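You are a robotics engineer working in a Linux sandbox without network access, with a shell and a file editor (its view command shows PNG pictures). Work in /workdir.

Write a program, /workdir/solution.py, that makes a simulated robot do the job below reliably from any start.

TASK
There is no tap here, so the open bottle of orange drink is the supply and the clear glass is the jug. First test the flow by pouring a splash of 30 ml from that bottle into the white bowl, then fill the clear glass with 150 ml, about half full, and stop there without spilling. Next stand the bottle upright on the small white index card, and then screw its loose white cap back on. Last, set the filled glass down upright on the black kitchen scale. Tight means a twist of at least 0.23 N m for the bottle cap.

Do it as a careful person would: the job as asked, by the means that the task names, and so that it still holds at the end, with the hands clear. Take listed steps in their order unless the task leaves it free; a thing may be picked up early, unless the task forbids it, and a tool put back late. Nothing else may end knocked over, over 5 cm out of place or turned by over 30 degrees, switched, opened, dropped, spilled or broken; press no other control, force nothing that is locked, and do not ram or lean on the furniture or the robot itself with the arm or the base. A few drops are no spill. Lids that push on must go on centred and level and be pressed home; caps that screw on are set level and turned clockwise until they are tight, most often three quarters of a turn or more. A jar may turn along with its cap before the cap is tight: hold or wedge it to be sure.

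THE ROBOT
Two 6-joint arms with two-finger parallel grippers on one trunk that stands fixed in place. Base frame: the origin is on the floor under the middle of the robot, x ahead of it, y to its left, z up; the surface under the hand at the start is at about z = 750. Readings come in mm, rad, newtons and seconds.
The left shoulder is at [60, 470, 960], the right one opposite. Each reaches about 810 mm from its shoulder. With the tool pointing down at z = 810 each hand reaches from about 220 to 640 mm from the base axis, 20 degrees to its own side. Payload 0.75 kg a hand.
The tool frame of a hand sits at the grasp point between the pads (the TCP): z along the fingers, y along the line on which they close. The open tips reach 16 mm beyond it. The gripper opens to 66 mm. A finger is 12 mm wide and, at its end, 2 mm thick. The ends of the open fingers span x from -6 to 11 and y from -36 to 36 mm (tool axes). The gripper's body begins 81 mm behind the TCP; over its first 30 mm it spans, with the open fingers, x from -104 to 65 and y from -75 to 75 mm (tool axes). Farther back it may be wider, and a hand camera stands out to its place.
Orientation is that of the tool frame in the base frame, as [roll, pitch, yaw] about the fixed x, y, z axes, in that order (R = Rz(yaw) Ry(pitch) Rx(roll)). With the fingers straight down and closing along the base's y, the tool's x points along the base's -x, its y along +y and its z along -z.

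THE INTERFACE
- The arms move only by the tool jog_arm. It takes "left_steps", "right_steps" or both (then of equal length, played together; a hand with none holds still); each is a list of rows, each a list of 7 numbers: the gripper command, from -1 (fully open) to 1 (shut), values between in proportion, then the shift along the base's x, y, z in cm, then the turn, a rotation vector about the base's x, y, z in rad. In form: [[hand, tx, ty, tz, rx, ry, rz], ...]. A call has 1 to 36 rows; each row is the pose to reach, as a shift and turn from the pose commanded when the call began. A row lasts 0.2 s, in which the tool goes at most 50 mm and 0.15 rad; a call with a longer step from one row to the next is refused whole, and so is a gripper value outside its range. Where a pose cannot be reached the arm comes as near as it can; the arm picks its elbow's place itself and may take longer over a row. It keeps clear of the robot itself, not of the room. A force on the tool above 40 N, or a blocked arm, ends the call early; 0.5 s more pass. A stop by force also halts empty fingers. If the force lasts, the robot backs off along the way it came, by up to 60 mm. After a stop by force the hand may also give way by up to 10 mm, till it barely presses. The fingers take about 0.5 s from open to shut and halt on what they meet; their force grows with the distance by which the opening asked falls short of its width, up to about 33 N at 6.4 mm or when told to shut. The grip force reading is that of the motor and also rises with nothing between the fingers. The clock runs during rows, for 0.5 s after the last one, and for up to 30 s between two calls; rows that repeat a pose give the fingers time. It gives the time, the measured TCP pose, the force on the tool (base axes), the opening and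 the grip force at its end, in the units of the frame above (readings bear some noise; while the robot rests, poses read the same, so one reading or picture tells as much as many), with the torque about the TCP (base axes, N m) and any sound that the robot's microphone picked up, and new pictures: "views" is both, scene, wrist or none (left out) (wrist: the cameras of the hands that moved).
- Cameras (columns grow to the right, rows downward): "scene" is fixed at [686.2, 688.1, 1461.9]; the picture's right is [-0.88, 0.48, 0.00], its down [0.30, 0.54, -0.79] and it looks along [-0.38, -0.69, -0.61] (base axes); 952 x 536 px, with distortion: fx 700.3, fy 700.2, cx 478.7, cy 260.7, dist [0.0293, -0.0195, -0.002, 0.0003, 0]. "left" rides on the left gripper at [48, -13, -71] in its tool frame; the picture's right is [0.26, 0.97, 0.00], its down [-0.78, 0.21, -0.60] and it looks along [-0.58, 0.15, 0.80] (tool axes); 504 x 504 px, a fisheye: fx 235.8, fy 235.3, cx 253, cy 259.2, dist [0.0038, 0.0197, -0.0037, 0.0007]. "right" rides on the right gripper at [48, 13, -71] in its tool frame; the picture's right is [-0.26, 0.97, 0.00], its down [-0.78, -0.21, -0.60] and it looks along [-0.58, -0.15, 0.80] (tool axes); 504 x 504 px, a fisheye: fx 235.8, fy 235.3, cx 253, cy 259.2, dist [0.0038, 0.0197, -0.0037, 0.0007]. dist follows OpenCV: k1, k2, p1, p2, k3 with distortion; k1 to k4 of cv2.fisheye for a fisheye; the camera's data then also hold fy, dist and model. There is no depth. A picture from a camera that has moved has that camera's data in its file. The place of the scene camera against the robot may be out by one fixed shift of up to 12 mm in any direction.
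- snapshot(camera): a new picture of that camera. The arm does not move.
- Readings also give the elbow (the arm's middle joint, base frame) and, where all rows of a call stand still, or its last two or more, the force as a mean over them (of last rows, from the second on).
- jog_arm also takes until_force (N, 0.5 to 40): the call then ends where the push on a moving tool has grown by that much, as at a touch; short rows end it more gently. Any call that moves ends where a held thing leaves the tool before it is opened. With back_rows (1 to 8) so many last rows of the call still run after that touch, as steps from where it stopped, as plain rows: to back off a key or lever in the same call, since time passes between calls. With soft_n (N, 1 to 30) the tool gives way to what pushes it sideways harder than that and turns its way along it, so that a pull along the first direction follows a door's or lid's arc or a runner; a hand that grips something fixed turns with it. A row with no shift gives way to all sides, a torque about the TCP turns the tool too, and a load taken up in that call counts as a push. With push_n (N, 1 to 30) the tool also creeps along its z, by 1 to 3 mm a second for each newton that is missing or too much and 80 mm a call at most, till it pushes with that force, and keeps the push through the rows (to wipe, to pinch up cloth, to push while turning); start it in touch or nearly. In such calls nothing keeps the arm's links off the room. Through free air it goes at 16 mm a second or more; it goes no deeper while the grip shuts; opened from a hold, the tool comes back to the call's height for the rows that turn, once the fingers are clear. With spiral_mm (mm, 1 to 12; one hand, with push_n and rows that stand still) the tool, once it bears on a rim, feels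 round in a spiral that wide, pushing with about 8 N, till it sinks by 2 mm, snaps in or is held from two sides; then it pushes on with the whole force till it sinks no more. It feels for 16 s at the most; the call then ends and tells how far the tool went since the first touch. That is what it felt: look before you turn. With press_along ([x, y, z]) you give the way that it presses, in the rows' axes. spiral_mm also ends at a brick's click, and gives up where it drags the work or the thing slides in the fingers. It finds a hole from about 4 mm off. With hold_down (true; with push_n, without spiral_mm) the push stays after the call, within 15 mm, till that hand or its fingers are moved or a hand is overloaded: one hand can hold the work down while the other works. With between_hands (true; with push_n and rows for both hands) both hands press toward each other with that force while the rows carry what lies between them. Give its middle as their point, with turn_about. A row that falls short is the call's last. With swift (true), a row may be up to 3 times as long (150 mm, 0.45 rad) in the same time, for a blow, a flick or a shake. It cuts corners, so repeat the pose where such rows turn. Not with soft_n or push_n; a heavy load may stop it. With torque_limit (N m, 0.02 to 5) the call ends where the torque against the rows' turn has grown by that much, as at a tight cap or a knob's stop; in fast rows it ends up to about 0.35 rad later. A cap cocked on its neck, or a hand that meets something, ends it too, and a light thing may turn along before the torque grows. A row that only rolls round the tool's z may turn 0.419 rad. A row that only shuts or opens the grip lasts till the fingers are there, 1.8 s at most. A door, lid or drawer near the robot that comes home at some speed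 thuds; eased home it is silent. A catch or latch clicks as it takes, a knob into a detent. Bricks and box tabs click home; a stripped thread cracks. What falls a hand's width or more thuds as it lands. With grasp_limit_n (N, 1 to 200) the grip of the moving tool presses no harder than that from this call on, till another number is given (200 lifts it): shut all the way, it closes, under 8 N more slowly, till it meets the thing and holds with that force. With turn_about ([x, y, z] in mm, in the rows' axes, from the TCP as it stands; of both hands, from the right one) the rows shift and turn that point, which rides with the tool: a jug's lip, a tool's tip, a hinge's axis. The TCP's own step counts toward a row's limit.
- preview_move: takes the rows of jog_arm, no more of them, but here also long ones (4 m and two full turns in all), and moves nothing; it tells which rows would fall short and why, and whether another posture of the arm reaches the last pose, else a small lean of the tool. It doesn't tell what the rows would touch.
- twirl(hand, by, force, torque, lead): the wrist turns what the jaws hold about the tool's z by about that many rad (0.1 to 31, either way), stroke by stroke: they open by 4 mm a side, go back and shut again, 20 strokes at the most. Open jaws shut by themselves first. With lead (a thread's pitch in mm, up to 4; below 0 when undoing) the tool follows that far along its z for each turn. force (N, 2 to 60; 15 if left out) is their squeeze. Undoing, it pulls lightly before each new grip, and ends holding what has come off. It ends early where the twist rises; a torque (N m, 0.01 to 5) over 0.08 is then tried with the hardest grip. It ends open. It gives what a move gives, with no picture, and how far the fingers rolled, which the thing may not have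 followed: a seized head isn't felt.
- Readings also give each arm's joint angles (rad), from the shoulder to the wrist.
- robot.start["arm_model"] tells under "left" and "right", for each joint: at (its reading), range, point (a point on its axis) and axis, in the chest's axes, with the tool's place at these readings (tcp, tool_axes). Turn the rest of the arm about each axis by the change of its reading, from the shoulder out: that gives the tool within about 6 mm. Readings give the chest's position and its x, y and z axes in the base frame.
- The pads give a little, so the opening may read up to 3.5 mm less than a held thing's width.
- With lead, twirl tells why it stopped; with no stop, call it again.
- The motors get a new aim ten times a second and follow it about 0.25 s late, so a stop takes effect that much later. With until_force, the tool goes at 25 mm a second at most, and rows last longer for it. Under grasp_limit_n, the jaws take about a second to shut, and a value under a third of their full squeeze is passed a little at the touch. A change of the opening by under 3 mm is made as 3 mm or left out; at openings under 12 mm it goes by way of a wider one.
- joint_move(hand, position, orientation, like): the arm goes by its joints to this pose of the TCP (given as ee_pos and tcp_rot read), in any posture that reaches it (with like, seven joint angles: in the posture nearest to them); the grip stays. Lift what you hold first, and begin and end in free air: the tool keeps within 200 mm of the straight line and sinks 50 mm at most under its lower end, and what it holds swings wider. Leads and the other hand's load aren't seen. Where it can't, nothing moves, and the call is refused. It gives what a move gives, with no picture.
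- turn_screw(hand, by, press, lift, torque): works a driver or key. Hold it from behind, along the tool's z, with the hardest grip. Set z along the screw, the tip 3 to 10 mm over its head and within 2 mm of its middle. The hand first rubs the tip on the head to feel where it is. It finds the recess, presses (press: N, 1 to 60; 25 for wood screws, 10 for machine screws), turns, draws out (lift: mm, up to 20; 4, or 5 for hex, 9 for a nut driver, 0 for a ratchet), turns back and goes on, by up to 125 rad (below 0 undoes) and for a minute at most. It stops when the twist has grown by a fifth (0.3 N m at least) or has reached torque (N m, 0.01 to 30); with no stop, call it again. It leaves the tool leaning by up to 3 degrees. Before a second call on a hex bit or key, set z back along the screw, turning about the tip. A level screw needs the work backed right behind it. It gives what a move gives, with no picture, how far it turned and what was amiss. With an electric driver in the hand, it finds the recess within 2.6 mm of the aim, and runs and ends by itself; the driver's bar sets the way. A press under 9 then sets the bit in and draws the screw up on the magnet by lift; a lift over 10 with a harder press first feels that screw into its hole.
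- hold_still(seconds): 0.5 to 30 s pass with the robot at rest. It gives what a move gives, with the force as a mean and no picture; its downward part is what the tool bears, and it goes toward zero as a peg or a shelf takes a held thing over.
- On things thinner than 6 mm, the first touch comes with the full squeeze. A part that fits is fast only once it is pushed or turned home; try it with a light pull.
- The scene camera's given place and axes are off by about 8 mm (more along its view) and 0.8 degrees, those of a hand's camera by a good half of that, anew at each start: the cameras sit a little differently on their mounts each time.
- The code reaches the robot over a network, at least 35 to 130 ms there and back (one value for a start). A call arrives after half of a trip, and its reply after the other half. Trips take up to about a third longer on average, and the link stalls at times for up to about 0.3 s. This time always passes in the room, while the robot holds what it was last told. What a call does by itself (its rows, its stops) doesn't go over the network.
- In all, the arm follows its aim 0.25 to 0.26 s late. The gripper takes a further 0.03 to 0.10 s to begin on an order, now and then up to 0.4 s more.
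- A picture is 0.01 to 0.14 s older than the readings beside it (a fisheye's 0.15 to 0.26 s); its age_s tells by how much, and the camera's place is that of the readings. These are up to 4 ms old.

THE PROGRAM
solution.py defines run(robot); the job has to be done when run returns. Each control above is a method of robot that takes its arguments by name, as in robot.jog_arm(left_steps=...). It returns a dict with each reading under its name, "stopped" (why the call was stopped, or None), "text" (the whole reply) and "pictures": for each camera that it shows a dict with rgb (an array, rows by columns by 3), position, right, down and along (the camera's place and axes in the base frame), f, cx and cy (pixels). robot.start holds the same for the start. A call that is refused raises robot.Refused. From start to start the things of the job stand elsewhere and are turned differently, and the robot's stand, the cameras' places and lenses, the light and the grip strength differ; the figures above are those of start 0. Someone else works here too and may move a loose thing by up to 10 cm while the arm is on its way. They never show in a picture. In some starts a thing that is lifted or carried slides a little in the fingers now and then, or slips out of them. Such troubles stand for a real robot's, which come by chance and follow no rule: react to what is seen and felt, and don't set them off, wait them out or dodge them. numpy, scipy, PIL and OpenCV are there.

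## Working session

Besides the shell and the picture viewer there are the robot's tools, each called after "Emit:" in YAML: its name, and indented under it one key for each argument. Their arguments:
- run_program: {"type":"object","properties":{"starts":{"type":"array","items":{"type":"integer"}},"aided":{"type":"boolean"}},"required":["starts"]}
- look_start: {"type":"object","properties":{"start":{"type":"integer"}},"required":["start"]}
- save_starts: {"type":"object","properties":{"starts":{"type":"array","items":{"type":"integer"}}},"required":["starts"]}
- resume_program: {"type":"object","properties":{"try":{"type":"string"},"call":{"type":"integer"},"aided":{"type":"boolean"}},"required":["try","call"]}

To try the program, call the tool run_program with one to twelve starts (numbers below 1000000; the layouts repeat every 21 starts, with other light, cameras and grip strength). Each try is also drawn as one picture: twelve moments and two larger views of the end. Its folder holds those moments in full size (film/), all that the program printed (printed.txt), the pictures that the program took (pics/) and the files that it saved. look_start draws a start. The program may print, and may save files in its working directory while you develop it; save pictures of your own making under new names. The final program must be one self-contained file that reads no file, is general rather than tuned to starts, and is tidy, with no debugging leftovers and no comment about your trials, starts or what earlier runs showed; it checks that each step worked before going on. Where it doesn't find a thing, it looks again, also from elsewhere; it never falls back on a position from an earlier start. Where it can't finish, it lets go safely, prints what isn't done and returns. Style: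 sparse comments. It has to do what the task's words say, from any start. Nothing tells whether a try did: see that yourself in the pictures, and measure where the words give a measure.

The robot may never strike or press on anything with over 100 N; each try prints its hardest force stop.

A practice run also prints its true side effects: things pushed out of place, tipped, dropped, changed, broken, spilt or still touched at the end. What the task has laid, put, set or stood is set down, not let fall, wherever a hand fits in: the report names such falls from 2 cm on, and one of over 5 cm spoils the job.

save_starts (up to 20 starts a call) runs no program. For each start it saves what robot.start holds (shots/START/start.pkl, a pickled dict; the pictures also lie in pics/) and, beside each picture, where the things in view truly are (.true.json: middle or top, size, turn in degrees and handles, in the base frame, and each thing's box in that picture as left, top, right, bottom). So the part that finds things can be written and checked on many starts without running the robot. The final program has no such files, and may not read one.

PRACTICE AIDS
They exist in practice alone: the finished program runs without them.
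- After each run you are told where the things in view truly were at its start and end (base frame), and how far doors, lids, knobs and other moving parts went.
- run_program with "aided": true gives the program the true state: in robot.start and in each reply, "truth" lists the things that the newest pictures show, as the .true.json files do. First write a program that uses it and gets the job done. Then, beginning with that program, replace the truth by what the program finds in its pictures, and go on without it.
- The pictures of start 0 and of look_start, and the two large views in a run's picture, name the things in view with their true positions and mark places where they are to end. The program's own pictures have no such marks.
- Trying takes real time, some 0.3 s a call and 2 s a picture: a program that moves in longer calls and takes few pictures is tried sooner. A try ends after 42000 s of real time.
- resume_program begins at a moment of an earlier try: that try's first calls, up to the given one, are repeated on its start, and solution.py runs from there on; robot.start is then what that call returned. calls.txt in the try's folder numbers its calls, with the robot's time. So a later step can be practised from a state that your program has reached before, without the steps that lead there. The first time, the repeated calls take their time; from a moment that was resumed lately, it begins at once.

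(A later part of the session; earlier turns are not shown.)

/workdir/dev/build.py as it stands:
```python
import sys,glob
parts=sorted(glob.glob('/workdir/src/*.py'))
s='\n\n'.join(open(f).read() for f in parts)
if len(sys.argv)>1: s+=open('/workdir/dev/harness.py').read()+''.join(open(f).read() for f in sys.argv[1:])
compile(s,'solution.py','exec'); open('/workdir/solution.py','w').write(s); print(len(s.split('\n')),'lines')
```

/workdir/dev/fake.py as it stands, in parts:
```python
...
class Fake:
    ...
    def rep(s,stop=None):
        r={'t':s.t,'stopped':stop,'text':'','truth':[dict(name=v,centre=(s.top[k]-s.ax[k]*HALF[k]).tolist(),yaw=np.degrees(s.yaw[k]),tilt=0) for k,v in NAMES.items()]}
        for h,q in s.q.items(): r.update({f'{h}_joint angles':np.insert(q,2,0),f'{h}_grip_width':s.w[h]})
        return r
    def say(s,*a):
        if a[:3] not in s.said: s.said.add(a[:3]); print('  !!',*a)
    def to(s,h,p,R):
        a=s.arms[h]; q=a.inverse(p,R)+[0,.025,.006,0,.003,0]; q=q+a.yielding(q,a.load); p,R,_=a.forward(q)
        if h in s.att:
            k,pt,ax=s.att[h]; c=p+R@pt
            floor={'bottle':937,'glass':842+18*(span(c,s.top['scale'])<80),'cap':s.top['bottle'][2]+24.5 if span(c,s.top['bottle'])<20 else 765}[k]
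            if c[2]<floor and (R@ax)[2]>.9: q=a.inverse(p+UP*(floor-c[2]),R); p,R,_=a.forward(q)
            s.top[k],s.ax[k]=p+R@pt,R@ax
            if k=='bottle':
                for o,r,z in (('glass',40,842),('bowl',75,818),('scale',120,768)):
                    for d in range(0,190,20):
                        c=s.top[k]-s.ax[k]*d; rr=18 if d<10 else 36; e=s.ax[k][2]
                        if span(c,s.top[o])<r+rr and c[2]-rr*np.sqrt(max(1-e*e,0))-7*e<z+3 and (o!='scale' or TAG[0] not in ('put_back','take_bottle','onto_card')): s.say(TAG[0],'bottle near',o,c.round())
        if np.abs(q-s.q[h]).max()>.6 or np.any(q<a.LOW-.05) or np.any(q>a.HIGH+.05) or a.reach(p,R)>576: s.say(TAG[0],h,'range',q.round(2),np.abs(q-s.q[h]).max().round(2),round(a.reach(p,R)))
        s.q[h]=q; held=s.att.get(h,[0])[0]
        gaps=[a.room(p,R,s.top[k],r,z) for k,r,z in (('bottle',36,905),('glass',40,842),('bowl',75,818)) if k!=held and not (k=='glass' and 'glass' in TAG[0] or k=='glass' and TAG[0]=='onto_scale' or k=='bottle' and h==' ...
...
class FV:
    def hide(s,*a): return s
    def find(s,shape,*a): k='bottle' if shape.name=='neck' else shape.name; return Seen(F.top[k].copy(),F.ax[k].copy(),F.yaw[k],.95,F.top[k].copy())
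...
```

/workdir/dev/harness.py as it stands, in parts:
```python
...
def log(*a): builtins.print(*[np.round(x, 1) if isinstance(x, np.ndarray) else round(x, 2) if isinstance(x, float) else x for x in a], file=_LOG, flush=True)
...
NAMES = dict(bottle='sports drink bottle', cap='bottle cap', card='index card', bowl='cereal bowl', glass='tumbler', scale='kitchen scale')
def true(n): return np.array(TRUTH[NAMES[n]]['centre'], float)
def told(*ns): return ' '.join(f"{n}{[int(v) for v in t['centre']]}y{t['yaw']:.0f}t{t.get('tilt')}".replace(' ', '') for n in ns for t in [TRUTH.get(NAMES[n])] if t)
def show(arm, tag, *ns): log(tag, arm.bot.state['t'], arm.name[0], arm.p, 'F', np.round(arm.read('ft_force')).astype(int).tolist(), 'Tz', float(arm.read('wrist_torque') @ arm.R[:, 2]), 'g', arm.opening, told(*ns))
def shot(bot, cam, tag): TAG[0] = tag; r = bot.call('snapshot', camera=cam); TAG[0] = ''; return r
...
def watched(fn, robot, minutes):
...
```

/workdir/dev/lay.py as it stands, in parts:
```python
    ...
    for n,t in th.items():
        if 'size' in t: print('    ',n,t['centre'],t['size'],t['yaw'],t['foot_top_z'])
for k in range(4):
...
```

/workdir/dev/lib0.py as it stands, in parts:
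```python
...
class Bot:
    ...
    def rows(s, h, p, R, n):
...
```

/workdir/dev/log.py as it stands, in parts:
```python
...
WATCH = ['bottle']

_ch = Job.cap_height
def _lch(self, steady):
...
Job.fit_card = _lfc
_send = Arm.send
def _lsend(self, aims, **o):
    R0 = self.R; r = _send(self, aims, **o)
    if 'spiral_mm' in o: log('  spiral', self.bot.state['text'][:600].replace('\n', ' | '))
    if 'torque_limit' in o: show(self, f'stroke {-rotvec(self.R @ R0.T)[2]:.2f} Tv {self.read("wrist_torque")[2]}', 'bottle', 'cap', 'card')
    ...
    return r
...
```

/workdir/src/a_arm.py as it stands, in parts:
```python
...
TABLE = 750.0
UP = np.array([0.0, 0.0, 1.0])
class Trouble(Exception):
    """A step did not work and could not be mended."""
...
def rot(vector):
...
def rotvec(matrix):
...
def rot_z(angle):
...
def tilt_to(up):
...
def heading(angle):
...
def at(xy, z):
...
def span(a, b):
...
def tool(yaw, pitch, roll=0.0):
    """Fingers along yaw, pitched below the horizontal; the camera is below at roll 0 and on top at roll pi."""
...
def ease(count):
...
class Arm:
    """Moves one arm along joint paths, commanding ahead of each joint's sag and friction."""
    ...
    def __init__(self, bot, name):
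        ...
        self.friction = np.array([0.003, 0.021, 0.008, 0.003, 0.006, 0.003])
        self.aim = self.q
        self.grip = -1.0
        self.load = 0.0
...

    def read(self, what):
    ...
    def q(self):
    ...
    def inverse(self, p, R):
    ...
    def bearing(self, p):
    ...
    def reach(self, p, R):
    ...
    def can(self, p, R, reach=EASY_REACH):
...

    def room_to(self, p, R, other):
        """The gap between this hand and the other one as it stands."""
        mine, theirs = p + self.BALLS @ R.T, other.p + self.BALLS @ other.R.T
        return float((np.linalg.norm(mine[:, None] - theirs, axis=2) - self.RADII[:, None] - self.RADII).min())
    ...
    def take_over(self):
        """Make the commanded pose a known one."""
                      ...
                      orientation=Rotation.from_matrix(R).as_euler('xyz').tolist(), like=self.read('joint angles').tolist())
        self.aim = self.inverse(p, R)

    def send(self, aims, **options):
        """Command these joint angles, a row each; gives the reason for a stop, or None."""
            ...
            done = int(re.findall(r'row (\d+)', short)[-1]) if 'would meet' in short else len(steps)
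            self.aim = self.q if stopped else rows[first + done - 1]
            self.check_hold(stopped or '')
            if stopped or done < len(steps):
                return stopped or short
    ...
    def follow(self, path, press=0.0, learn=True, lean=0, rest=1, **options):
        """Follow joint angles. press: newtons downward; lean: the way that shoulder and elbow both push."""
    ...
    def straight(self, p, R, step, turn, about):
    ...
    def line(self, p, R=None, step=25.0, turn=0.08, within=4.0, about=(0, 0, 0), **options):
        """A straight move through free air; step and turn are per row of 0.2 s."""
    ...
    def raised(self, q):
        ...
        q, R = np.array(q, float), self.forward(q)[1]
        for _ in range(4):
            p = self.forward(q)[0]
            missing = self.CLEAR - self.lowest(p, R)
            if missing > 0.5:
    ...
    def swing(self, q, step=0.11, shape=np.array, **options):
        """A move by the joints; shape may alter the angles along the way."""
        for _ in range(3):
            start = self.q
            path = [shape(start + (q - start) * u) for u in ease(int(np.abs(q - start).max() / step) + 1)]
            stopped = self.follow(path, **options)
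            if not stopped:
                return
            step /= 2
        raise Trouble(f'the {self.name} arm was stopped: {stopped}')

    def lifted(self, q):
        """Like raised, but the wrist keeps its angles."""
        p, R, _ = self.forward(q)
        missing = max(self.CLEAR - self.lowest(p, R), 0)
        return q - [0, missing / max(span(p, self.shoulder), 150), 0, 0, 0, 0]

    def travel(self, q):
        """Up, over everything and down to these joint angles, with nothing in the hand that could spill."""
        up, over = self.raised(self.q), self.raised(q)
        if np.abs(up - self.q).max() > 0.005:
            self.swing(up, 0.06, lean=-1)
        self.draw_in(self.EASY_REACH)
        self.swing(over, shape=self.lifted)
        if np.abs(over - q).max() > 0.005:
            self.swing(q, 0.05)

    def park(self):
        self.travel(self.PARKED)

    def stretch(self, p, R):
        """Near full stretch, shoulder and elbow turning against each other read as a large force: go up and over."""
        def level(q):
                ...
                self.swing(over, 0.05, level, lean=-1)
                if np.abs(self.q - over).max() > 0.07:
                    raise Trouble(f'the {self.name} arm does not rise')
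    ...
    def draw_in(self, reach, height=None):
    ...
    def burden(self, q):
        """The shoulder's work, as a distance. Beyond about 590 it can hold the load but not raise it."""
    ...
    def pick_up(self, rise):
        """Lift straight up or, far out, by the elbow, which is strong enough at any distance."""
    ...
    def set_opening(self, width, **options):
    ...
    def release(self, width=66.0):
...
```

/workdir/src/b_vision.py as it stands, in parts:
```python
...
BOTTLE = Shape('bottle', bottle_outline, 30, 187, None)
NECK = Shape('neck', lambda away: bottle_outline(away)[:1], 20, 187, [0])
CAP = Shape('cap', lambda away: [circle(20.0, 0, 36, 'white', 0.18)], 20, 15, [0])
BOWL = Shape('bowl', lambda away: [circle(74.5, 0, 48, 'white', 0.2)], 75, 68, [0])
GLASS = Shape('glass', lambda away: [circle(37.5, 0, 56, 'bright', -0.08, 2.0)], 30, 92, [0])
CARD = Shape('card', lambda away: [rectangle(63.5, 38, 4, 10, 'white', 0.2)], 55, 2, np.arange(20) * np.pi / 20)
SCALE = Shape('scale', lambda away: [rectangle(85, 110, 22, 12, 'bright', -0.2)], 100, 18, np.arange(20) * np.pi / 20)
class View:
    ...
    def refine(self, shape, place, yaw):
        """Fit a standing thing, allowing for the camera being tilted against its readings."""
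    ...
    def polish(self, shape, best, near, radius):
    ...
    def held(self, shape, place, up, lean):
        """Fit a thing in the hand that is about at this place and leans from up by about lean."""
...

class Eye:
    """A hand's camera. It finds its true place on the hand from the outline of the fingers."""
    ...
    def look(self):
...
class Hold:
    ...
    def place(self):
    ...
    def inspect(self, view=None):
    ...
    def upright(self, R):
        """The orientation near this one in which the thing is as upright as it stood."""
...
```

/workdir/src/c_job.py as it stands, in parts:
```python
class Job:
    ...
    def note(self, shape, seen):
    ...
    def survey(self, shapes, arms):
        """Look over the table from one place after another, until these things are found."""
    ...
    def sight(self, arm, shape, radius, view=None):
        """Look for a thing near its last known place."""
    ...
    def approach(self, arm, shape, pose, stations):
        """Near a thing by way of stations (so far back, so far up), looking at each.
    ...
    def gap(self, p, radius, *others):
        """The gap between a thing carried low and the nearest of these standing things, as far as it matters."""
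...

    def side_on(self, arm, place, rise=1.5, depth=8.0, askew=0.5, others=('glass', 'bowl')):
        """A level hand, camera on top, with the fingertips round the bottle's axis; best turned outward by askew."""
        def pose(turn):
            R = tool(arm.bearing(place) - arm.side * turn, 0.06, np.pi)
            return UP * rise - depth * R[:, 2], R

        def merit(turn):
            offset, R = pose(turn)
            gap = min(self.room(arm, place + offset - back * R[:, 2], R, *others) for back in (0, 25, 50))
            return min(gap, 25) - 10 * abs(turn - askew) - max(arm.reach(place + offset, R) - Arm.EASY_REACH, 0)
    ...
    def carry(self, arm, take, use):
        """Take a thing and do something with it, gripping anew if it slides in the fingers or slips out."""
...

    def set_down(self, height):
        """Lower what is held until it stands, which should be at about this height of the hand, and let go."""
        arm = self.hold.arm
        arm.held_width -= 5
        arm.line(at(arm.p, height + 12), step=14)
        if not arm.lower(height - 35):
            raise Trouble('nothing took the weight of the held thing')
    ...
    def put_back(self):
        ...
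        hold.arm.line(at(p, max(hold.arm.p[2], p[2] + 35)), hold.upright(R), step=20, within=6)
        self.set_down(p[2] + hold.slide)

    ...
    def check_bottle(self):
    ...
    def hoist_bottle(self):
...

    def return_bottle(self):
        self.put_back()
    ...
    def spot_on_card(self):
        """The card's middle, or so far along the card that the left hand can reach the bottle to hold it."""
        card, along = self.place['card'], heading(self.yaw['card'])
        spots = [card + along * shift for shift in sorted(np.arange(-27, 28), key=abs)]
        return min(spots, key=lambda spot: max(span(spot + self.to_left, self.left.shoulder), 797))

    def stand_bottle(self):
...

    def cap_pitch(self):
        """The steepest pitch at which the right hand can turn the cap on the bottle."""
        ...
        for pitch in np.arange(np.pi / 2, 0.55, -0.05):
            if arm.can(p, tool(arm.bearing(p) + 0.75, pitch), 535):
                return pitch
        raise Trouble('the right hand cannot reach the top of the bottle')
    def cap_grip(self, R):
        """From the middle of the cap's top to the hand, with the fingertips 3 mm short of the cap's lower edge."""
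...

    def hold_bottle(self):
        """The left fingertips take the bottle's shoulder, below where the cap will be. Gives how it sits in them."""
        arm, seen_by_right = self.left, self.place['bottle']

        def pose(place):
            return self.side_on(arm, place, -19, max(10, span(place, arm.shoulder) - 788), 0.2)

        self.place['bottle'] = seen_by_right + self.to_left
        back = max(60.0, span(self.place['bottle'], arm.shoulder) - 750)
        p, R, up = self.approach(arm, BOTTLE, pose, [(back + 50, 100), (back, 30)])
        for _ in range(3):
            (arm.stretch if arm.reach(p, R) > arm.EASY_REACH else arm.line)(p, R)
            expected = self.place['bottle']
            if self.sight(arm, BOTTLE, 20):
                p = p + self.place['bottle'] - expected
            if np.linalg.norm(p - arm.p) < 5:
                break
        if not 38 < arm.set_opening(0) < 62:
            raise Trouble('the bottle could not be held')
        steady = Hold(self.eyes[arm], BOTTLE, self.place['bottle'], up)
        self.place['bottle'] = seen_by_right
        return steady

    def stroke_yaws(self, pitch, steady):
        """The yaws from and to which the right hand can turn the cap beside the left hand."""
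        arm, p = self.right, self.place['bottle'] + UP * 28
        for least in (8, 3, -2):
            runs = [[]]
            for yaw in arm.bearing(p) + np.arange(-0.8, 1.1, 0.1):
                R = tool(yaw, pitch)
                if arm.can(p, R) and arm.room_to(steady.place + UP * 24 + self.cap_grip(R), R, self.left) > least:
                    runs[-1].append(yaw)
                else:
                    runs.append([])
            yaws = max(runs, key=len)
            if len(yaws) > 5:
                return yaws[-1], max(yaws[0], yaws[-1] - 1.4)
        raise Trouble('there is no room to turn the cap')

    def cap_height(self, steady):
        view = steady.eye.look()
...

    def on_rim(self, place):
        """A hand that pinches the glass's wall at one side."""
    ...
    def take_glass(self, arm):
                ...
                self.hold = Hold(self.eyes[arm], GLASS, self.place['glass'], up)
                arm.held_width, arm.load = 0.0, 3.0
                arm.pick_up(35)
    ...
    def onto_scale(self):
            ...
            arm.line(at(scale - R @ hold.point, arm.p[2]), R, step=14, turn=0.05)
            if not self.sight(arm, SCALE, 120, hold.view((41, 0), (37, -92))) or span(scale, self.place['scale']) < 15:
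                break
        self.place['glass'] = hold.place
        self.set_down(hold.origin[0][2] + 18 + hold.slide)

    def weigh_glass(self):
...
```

```bash
cd /workdir; git init -q 2>/dev/null; mkdir -p old; cp -r src old/src_019; mv src/c_job.py src/d_job.py
python3 - <<'E'
import re
def sub(f,a,b,n=1):
    s=open(f).read(); assert s.count(a)==n,(f,a,s.count(a)); open(f,'w').write(s.replace(a,b))
A,B,D='src/a_arm.py','src/b_vision.py','src/d_job.py'
# arm
sub(A,"        self.aim = self.q\n        self.grip","        self.aim, self.aim_known = self.q, False\n        self.grip")
sub(A,"        self.aim = self.inverse(p, R)\n\n","        self.aim, self.aim_known = self.inverse(p, R), True\n\n")
sub(A,"            self.aim = self.q if stopped else rows[first + done - 1]\n","            self.aim = self.q if stopped else rows[first + done - 1]\n            self.aim_known &= not stopped\n")
sub(A,"        self.draw_in(self.EASY_REACH)\n        self.swing(over","        self.draw_in(self.EASY_REACH)\n        if not self.aim_known:\n            self.take_over()\n        self.swing(over")
sub(A,"if np.abs(self.q - over).max() > 0.07:","if self.q[1] - over[1] > 0.07:")
sub(A,'''    def room_to(self, p, R, other):
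        """The gap between this hand and the other one as it stands."""
        mine, theirs = p + self.BALLS @ R.T, other.p + self.BALLS @ other.R.T''','''    def room_to(self, p, R, other_p, other_R):
        """The gap between the two hands in these poses."""
        mine, theirs = p + self.BALLS @ R.T, other_p + self.BALLS @ other_R.T''')
# vision
s=open(B).read(); i=s.index("    def cap_height"); j=s.index("class Eye"); open(B,'w').write(s[:i].rstrip()+'\n\n\n'+s[j:])
# job
sub(D,"def side_on(self, arm, place, rise=1.5, depth=8.0, askew=0.5, others=('glass', 'bowl')):","def side_on(self, arm, place, rise=1.5, depth=9.0, askew=0.5, pitch=0.06):")
sub(D,"arm.side * turn, 0.06, np.pi)\n            return UP","arm.side * turn, pitch, np.pi)\n            return UP")
sub(D,"offset - back * R[:, 2], R, *others) for back in (0, 25, 50))","offset - back * R[:, 2], R, 'glass', 'bowl') for back in (0, 25, 50))")
sub(D,"        for _ in range(4):\n            try:\n                try:","        for _ in range(7):\n            try:\n                try:")
sub(D,'''        card, along = self.place['card'], heading(self.yaw['card'])
        spots = [card + along * shift for shift in sorted(np.arange(-27, 28), key=abs)]
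''','''        shifts = sorted(((along, across, 0) for along in range(-28, 29) for across in range(-4, 5)), key=np.linalg.norm)
        spots = self.place['card'] + shifts @ rot_z(self.yaw['card']).T
''')
s=open(D).read(); i=s.index("        for _ in range(3):\n            self.carry(arm, take, self.onto_card)"); j=s.index("    def cap_pitch")
s=s[:i]+'''        for _ in range(3):
            self.carry(arm, take, self.onto_card)
            view = self.eyes[arm].look()
            if self.sight(arm, BOTTLE, 40, view) and self.on_card(view.hide(self.place['bottle'], UP, *self.BOTTLE_RINGS)):
                return
        raise Trouble('the bottle does not stand on the card')

    def on_card(self, view):
        """Whether the bottle stands on the card. It hides much of it, so a poor fit counts only where the card is expected."""
        card = self.place['card']
        seen = view.polish(CARD, view.refine(CARD, card, self.yaw['card']), card, 30)
        if seen.score > 0.5:
            self.note(CARD, seen)
        else:
            self.sight(self.right, CARD, 130, view)
        along, across, _ = rot_z(-self.yaw['card']) @ (self.place['bottle'] - self.place['card'])
        return abs(along) < 40 and abs(across) < 17

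    def onto_card(self):
        arm, hold, spot = self.right, self.hold, self.spot_on_card()
        way = [arm.p + (spot - arm.p) * u for u in np.linspace(0.3, 1, 8)]
        if arm.burden(arm.q) > 565 or min(self.gap(p, 36, 'glass') for p in way) < 12:
            self.hoist_bottle()
        R = hold.upright(self.side_on(arm, at(spot, TABLE + 187))[1])
        arm.line(at(spot - R @ hold.point, arm.p[2]), R, step=18)
        self.check_bottle()
        self.place['bottle'] = at(spot, spot[2] + 185)
        self.set_down(at(spot - R @ hold.point, hold.origin[0][2] + hold.slide))

'''+s[j:]
i=s.index("    def hold_bottle"); j=s.index("    def on_rim")
s=s[:i]+'''    def hold_bottle(self):
        """The left fingertips take the bottle's shoulder; the farther it stands, the lower, where it is wider.

        Gives the place of the ring by the left arm's readings.
        """
        arm, seen_by_right = self.left, self.place['bottle']

        def pose(place):
            far = span(place, arm.shoulder)
            lower = np.clip(1.7 * (far - 806), 0, 25)
            return self.side_on(arm, place, -19 - lower, max(10, far - 789), 0.2, 0.06 + lower / 200)

        self.place['bottle'] = seen_by_right + self.to_left
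        back = max(60.0, span(self.place['bottle'], arm.shoulder) - 750)
        _, _, up = self.approach(arm, BOTTLE, pose, [(back + 50, 100), (back, 35)])
        for _ in range(3):
            offset, R = pose(self.place['bottle'])
            p = self.place['bottle'] + offset
            if np.linalg.norm(p - arm.p) < 6:
                break
            (arm.stretch if arm.reach(p, R) > arm.EASY_REACH else arm.line)(p, tilt_to(up) @ R)
            self.sight(arm, BOTTLE, 20)
        if arm.set_opening(0) < 38:
            arm.release()
        ring, self.place['bottle'] = self.place['bottle'], seen_by_right
        return ring

    def stroke_yaws(self, pitch, ring):
        """The yaws from and to which the right hand can turn the cap beside the left hand."""
        arm, p = self.right, self.place['bottle'] + UP * 28
        for least in (8, 3, -2):
            runs = [[]]
            for yaw in arm.bearing(p) + np.arange(-0.8, 1.1, 0.1):
                R = tool(yaw, pitch)
                if arm.can(p, R) and arm.room_to(ring + UP * 24 + self.cap_grip(R), R, self.left.p, self.left.R) > least:
                    runs[-1].append(yaw)
                else:
                    runs.append([])
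            yaws = max(runs, key=len)
            if len(yaws) > 5:
                return yaws[-1], max(yaws[0], yaws[-1] - 1.4)
        raise Trouble('there is no room to turn the cap')

    def over_neck(self, R):
        """Bring the cap to just above the neck. Gives the height of the ring."""
        arm, hold = self.right, self.hold
        ring = self.place['bottle']
        for _ in range(5):
            arm.line(ring + UP * 40 - R @ hold.point, R, step=8, within=1.5)
            view = hold.view((21, 0), (21, -15))
            up = arm.R @ hold.axis
            seen = view.held(NECK, ring, up, 0.01)
            if seen.score > 0.4:
                ring = seen.place + (up - UP) * 40
                if span(ring, hold.place) < 1.2:
                    break
        return ring[2]

    def seat_cap(self, ring):
        """Set the cap onto the neck, where its top is 23 mm above the ring; on the lip it would be 32."""
        arm, hold = self.right, self.hold
        pitch = np.arcsin(-hold.origin[1][2, 2])
        first, last = self.stroke_yaws(pitch, ring)
        R = hold.upright(tool(last, pitch))
        self.approach(arm, BOTTLE, lambda place: (-R @ [25, 0, 75], R), [(0, 0)])
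        for _ in range(4):
            seated = self.over_neck(hold.upright(R)) + 25
            above = arm.p
            arm.lower(above[2] - 32, 3.0)
            if hold.place[2] > seated:
                arm.send([arm.aim] * 3, push_n=8, spiral_mm=4, press_along=[0, 0, -1])
                arm.aim, arm.aim_known = arm.q, False
            if hold.place[2] < seated:
                return first - last
            arm.line(above, step=6)
        raise Trouble('the cap did not go onto the neck')

    def tighten_cap(self, stroke):
        """Turn the cap stroke by stroke. The hand's error differs between the two ends of a stroke, so both are measured."""
        arm, end, final = self.right, self.hold.place, self.right.R
        initial = rot_z(stroke) @ final
        top, shift, turned = end, None, 0.0
        for _ in range(int(10 / stroke) + 3):
            arm.release(58)
            arm.line(arm.p + UP * 18, step=10, within=6)
            arm.line(top + self.cap_grip(initial) + UP * 18, initial, within=3)
            seen = self.eyes[arm].look().held(CAP, top, initial @ self.hold.axis, 0.02)
            top = seen.place if seen.score > 0.5 else top
            shift = end - top if shift is None else shift
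            arm.line(top + self.cap_grip(initial), initial, step=6, within=2)
            if not 36 < arm.set_opening(0) < 44:
                continue
            # After so many turns it is the bottle that goes round: press it onto the card as well.
            press, twist = (3.0, self.TWIST) if turned < 6 else (26.0, 0.7 * self.TWIST)
            start = arm.R
            path = arm.straight(top + at(shift, -0.5) + self.cap_grip(final), final, 25, 0.05, np.zeros(3))
            stopped = arm.follow(path[:1] * 2 + path, press=press, torque_limit=twist)
            gained = -rotvec(arm.R @ start.T)[2]
            turned += gained
            if stopped and 'torque' in stopped and gained < 0.3 and turned > 3:
                return turned
        raise Trouble('the cap did not get tight')

    def cap_bottle(self):
        def screw_on():
            self.right.park()
            self.tighten_cap(self.seat_cap(self.hold_bottle()))

        self.carry(self.right, self.take_cap, screw_on)
        self.right.release()
        self.right.line(self.right.p + UP * 40, within=8)
        self.right.park()
        self.left.release()
        self.left.draw_in(min(520, self.left.reach(self.left.p, self.left.R) - 40))
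        self.left.park()

'''+s[j:]
open(D,'w').write(s)
sub(D,'''    def set_down(self, height):
        """Lower what is held until it stands, which should be at about this height of the hand, and let go."""
        arm = self.hold.arm
        arm.held_width -= 5
        arm.line(at(arm.p, height + 12), step=14)
        if not arm.lower(height - 35):''','''    def set_down(self, p):
        """Lower what is held until it stands, which should be with the hand at about this place, and let go."""
        arm = self.hold.arm
        arm.held_width -= 5
        arm.line(p + UP * 14, step=14, within=3)
        if not arm.lower(p[2] - 35):''')
sub(D,"self.set_down(p[2] + hold.slide)","self.set_down(p + UP * hold.slide)")
sub(D,"self.set_down(hold.origin[0][2] + 18 + hold.slide)","self.set_down(at(arm.p, hold.origin[0][2] + 18 + hold.slide))")
sub(D,"arm.load = 0.0, 3.0","arm.load = 0.0, 4.2")
sub(D,'''            if not self.sight(arm, SCALE, 120, hold.view((41, 0), (37, -92))) or span(scale, self.place['scale']) < 15:
                break
''','''            seen = hold.view((41, 0), (37, -92)).find(SCALE, scale, 110)
            if not seen or seen.score < self.SURE['scale'] or span(seen.level, scale) < 20:
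                break
            self.note(SCALE, seen)
''')
sub(D,'''    def return_bottle(self):''','''    def watch_glass(self, spout):
        """Put the right camera beside the glass, low and as near as the arm's reach and the left hand allow."""
        arm = self.right

        def pose(place):
            for away in range(90, 260, 10):
                for turn in (0.3, 0.45, 0.6):
                    yaw = arm.bearing(place) + turn
                    offset, R = -away * heading(yaw) - UP * 22, tool(yaw, 0.6)
                    if arm.can(place + offset, R, 535) and arm.room_to(place + offset, R, *spout.pose(1.5)) > 45:
                        return offset, R
            raise Trouble('the glass cannot be watched')

        p, R, up = self.approach(arm, GLASS, pose, [(10, 120), (0, 60)])
        arm.line(p, R, step=12)
        return up

    def return_bottle(self):''')
open('src/c_pour.py','w').write('''class Spout:
    """The mouth of the bottle in the left hand, over a vessel. The bottle tilts to the hand's right."""

    LOOK, READY = 0.95, 1.17
    ASIDE, SHORT = 90.0, 8.0
    BOTTLE_RINGS = (22, 0), (36, -44), (36, -187)

    def __init__(self, hold, shape, place):
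        self.hold, self.arm, self.shape = hold, hold.arm, shape
        self.place, self.up, self.least_rise = place, UP, 150.0
        for turn in np.arange(0.5, 1.4, 0.1):
            self.yaw = self.arm.bearing(place) + turn
            if self.arm.reach(*self.pose(1.45)) > 255:
                break

    @property
    def tilt(self):
        return float(np.arccos(self.arm.R @ self.hold.axis @ self.up))

    def pose(self, tilt, short=SHORT):
        """The mouth is so far short of the vessel's middle, and high enough for the bottle's foot to clear everything."""
        hold, axis = self.hold, heading(self.yaw + 0.17)
        level = tool(self.yaw, 0.06, np.pi)
        R = tilt_to(self.up) @ rot(axis * tilt) @ tilt_to(level @ hold.axis).T @ level
        rise = max(95 + 204 * np.cos(tilt) + 35.5 * np.sin(tilt) + 0.22 * (short - self.SHORT), self.least_rise)
        mouth = self.place + short * np.cross(UP, axis) + (rise - self.shape.height) * UP
        return mouth - R @ (hold.point + 17 * hold.axis), R

    def sweep(self, tilt, shorts=(SHORT, SHORT), step=0.06):
        start, (first, last) = self.tilt, shorts
        count = int(max(abs(tilt - start) / step, abs(last - first) / 14)) + 1
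        path = [self.arm.inverse(*self.pose(start + (tilt - start) * u, first + (last - first) * u)) for u in ease(count)]
        stopped = self.arm.follow(path)
        if stopped:
            raise Trouble(f'the left arm was stopped: {stopped}')

    def locate(self, radius):
        view = self.hold.view(*self.BOTTLE_RINGS)
        seen = view.find(self.shape, self.place, radius)
        if not seen or seen.score < 0.5:
            return False
        self.place, self.up = seen.level, seen.up
        return True

    def arrive(self):
        """Come to the side of the vessel, from which it can be seen."""
        self.arm.line(*self.pose(min(self.tilt, self.LOOK), self.ASIDE), step=22, turn=0.06, within=8)
        self.sweep(self.LOOK, (self.ASIDE, self.ASIDE))
        return self.locate(130)

    def aim(self):
        self.sweep(self.READY - 0.08, (self.ASIDE, self.SHORT))
        self.sweep(self.READY)
        for _ in range(4):
            if not self.locate(25):
                return False
            p, R = self.pose(self.READY)
            if span(p, self.arm.p) < 4:
                break
            self.arm.line(p, R, step=8, turn=0.03, within=3)
        return True

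    def leave(self):
        self.sweep(min(self.tilt, self.READY))
        self.sweep(self.LOOK, (self.SHORT, self.ASIDE))
''')
E
cat > dev/f4.py <<'E'
def attempt(name, fn):
    try: fn(); return True
    except Trouble: log('FAILED', name, traceback.format_exc()[-500:])
def mouth(j, vessel):
    t = TRUTH[NAMES['bottle']]; log('  MOUTH', vessel, 'tilt', t['tilt'], 'read', np.degrees(j.sp.tilt), 'centre-vessel', true('bottle') - true(vessel), 'foot_top', t['foot_top_z'], 'axis', j.left.R @ j.hold.axis * 100)
def weigh(j):
    L, Rr, hold = j.left, j.right, j.hold; TAG[0] = 'weigh'; S = true('scale')
    R = hold.upright(j.side_on(L, at(S, 950))[1]); L.line(at(S - R @ hold.point, j.CARRY), R)
    yaw = Rr.bearing(S) + 0.35; Rr.travel(Rr.inverse(at(S - heading(yaw) * 170, 930), tool(yaw, 0.8)))
    z = hold.origin[0][2] + 18 + hold.slide; L.held_width = None; L.line(at(L.p, z + 14), step=14); L.lower(z - 35); load = L.load; L.release(46)
    L.send([L.aim] * 5); shot(j.bot, 'right', 'WEIGH'); shot(j.bot, 'scene', 'WEIGH'); TAG[0] = 'weigh'
    view = hold.eye.look(); seen = view.held(BOTTLE, hold.place, L.R @ hold.axis, 0.08)
    L.line(seen.place + UP * 1.5 - 9 * L.R[:, 2], step=6, within=2)
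    L.set_opening(0); hold.point = np.array([-2., 0, 9]); L.held_width, L.load = 34.8, load; L.pick_up(42); L.line(at(L.p, j.CARRY), step=15); hold.inspect(); Rr.park()
def go(robot):
    j = Job(robot); L, Rr = j.left, j.right
    L.take_over(); Rr.take_over(); Rr.park()
    j.survey([BOTTLE, BOWL, GLASS], [L, Rr]); log(told(*NAMES))
    def use():
        j.hoist_bottle(); weigh(j)
        for shape in (BOWL, GLASS):
            TAG[0] = 'pour'; sp = j.sp = Spout(j.hold, shape, j.place[shape.name]); log('ARRIVE', shape.name, sp.arrive())
            if shape is GLASS:
                TAG[0] = 'watch'; j.watch_glass(sp); show(Rr, 'watching', 'glass'); shot(j.bot, 'right', 'W0'); TAG[0] = 'pour'
            log('AIM', sp.aim()); mouth(j, shape.name); shot(j.bot, 'scene', 'aimed')
            if shape is GLASS: shot(j.bot, 'right', 'W1')
            TAG[0] = 'pour'; sp.leave()
        Rr.park(); sp.sweep(0, (90, 90)); j.return_bottle(); show(L, 'back', 'bottle', 'glass')
    j.carry(L, j.take_bottle, use); L.park()
    j.survey([CARD, CAP], [Rr, L])
    j.stand_bottle(); log('STOOD', told('bottle', 'card'), 'spot', j.spot_on_card() - j.place['card'], 'miss', true('bottle') - true('card') - j.spot_on_card() + j.place['card'], 'L', span(true('bottle'), L.shoulder), 'to_left', j.to_left)
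    WATCH[:] = ['bottle', 'cap']
    j.cap_bottle(); log('CAPPED', told('bottle', 'cap', 'card'))
    WATCH[:] = ['glass']
    j.survey([SCALE], [L, Rr]); j.weigh_glass(); log('WEIGHED', told('glass', 'scale')); L.park()
def run(robot): watched(go, robot, 25)
E
python3 - <<'E'
s=open('/workdir/dev/log.py').read(); i=s.index('_ch = Job.cap_height'); j=s.index('_send = Arm.send')
s=s[:i]+'''_on = Job.over_neck
def _lon(self, R):
    z = _on(self, R); log('  ring z', z, 'cap z', self.hold.place[2], 'true', true('cap') - true('bottle') - [0, 0, 77.5]); return z
Job.over_neck = _lon
_oc = Job.on_card
def _loc(self, view):
    s = _oc(self, view); log('  on_card', s, self.place['bottle'] - self.place['card'], 'true', true('bottle') - true('card')); return s
Job.on_card = _loc
'''+s[j:]
s=s.replace("self.bot.state['text'][:600]","self.bot.state['text'][-400:]")
open('/workdir/dev/log.py','w').write(s)
s=open('/workdir/dev/fake.py').read()
s=s.replace("tilt=0) for","tilt=0,foot_top_z=0) for").replace("floor={'bottle':937,","floor={'bottle':937+18*(span(c,s.top['scale'])<80),").replace("('put_back','take_bottle','onto_card')","('put_back','take_bottle','onto_card','weigh')")
open('/workdir/dev/fake.py','w').write(s)
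E
python3 dev/build.py dev/log.py dev/f4.py; cd tmp; timeout 500 python3 ../dev/fake.py $(seq 0 20) 2>&1 | cut -c1-200 | tail -70
```

```text
1347 lines
  !! hold_bottle left range [ 1.06  0.83  0.82 -1.71  0.14 -1.42] 0.1 576
  !! pour left range [ 1.06  1.16  0.73 -2.64  0.28 -0.47] 0.0 584
0 389 {'pour': 6}
  !! hold_bottle left range [ 1.05  0.83  0.82 -1.62  0.14 -1.5 ] 0.1 577
  !! pour left range [ 1.05  1.15  0.74 -2.64  0.28 -0.47] 0.0 584
1 406 {'pour': 4, 'tighten_cap': 6}
2 378 {'pour': 5, 'tighten_cap': 6}
3 376 {'pour': 5, 'seat_cap': 13, 'tighten_cap': 5}
  !! hold_bottle left range [ 0.99  0.83  0.83 -1.23  0.15 -1.89] 0.1 576
  !! pour left range [ 0.98  1.22  0.6  -2.21  0.17 -0.89] 0.0 593
4 412 {'take_glass': 3}
5 388 {'pour': 5, 'tighten_cap': 6}
  !! hold_bottle left range [ 1.06  0.83  0.83 -1.71  0.14 -1.41] 0.1 576
  !! pour left range [ 1.05  1.16  0.73 -2.64  0.28 -0.47] 0.0 584
6 389 {'pour': 6}
7 383 {'pour': 4, 'seat_cap': 11, 'tighten_cap': 3}
  !! hold_bottle left range [ 1.05  0.83  0.82 -1.62  0.14 -1.5 ] 0.1 577
  !! pour left range [ 1.05  1.15  0.74 -2.64  0.28 -0.47] 0.0 584
8 405 {'pour': 4, 'tighten_cap': 6}
  !! hold_bottle left range [ 0.97  0.85  0.82 -1.77  0.14 -1.35] 0.1 577
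  !! pour left range [ 0.96  1.2   0.65 -2.55  0.24 -0.56] 0.0 590
9 415 {'pour': 4, 'tighten_cap': 8}
10 383 {'pour': 4, 'tighten_cap': 7}
  !! take_bottle bottle near glass [568.  20. 809.]
  !! hold_bottle left range [ 0.95  0.85  0.82 -1.77  0.14 -1.35] 0.1 577
  !! pour left range [ 0.94  1.2   0.65 -2.55  0.24 -0.56] 0.0 590
11 414 {'pour': 5, 'seat_cap': 11, 'tighten_cap': 4}
  !! hold_bottle left range [ 1.1   0.85  0.82 -1.66  0.14 -1.47] 0.1 577
  !! pour left range [ 1.09  1.21  0.63 -2.47  0.22 -0.64] 0.0 592
12 396 {'pour': 11}
13 368 {'pour': 6, 'tighten_cap': 5}
  !! hold_bottle left range [ 1.05  0.81  0.83 -1.61  0.14 -1.52] 0.1 576
  !! pour left range [ 1.05  1.13  0.8  -2.68  0.31 -0.42] 0.0 579
14 389 {'pour': 4, 'tighten_cap': 6}
15 366 {'pour': 3, 'tighten_cap': 6}
16 372 {'pour': 4, 'tighten_cap': 4}
17 390 {'pour': 4, 'tighten_cap': 7}
18 367 {'pour': 4, 'tighten_cap': 4}
  !! pour right range [ 1.08  0.49  0.76 -0.    1.91  1.07] 0.0 582
19 364 {'pour': 4, 'tighten_cap': 4}
  !! hold_bottle left range [ 1.1   0.86  0.82 -1.81  0.14 -1.31] 0.1 577
  !! pour left range [ 1.1   1.21  0.63 -2.53  0.24 -0.58] 0.0 592
20 405 {'pour': 6, 'tighten_cap': 7}
```

```bash
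cd /workdir/tmp; sed -i "s/s.said.add(a\[:3\]); print('  !!',\*a)/s.said.add(a[:3]); print('  !!',*a,[f.name for f in traceback.extract_stack() if f.name not in ('g','say','to','jog_arm','call','_logged','send','_lsend','follow','<module>','go','carry')])/; s/a.reach(p,R)>576/a.reach(p,R)>(596 if h=='left' and p[1]<0 else 570)/" ../dev/fake.py; timeout 500 python3 ../dev/fake.py $(seq 0 20) 2>&1 | cut -c1-200 | grep -B0 -A1 '!!'
```

```text
  !! seat_cap right range [0.55 0.6  0.85 0.   1.69 0.38] 0.08 574 ['cap_bottle', 'screw_on', 'seat_cap', 'approach', 'travel', 'swing']
6 389 {'pour': 6}
--
  !! take_bottle bottle near glass [568.  20. 809.] ['stand_bottle', 'take', 'take_bottle', 'pick_up']
11 414 {'pour': 5, 'seat_cap': 11, 'tighten_cap': 4}
--
  !! pour right range [ 1.08  0.49  0.76 -0.    1.91  1.07] 0.0 582 ['take_over', 'joint_move']
19 364 {'pour': 4, 'tighten_cap': 4}
```

```bash
cd /workdir; python3 - <<'E'
def sub(f,a,b,n=1):
    s=open(f).read(); assert s.count(a)==n,(f,a,s.count(a)); open(f,'w').write(s.replace(a,b))
sub('src/d_job.py',"            if arm.can(p, tool(arm.bearing(p) + 0.75, pitch), 535):\n","            R = tool(arm.bearing(p) + 0.75, pitch)\n            if arm.can(p, R, 535) and arm.can(p - R[:, 2] * 50, R, 550):\n")
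E
python3 dev/build.py dev/log.py dev/f4.py; cd tmp; timeout 500 python3 ../dev/fake.py 6 12 20 4 2>&1 | cut -c1-200
```

```text
1348 lines
6 398 {'pour': 5, 'tighten_cap': 6}
12 396 {'pour': 11}
20 405 {'pour': 6, 'tighten_cap': 7}
4 412 {'take_glass': 3}
```

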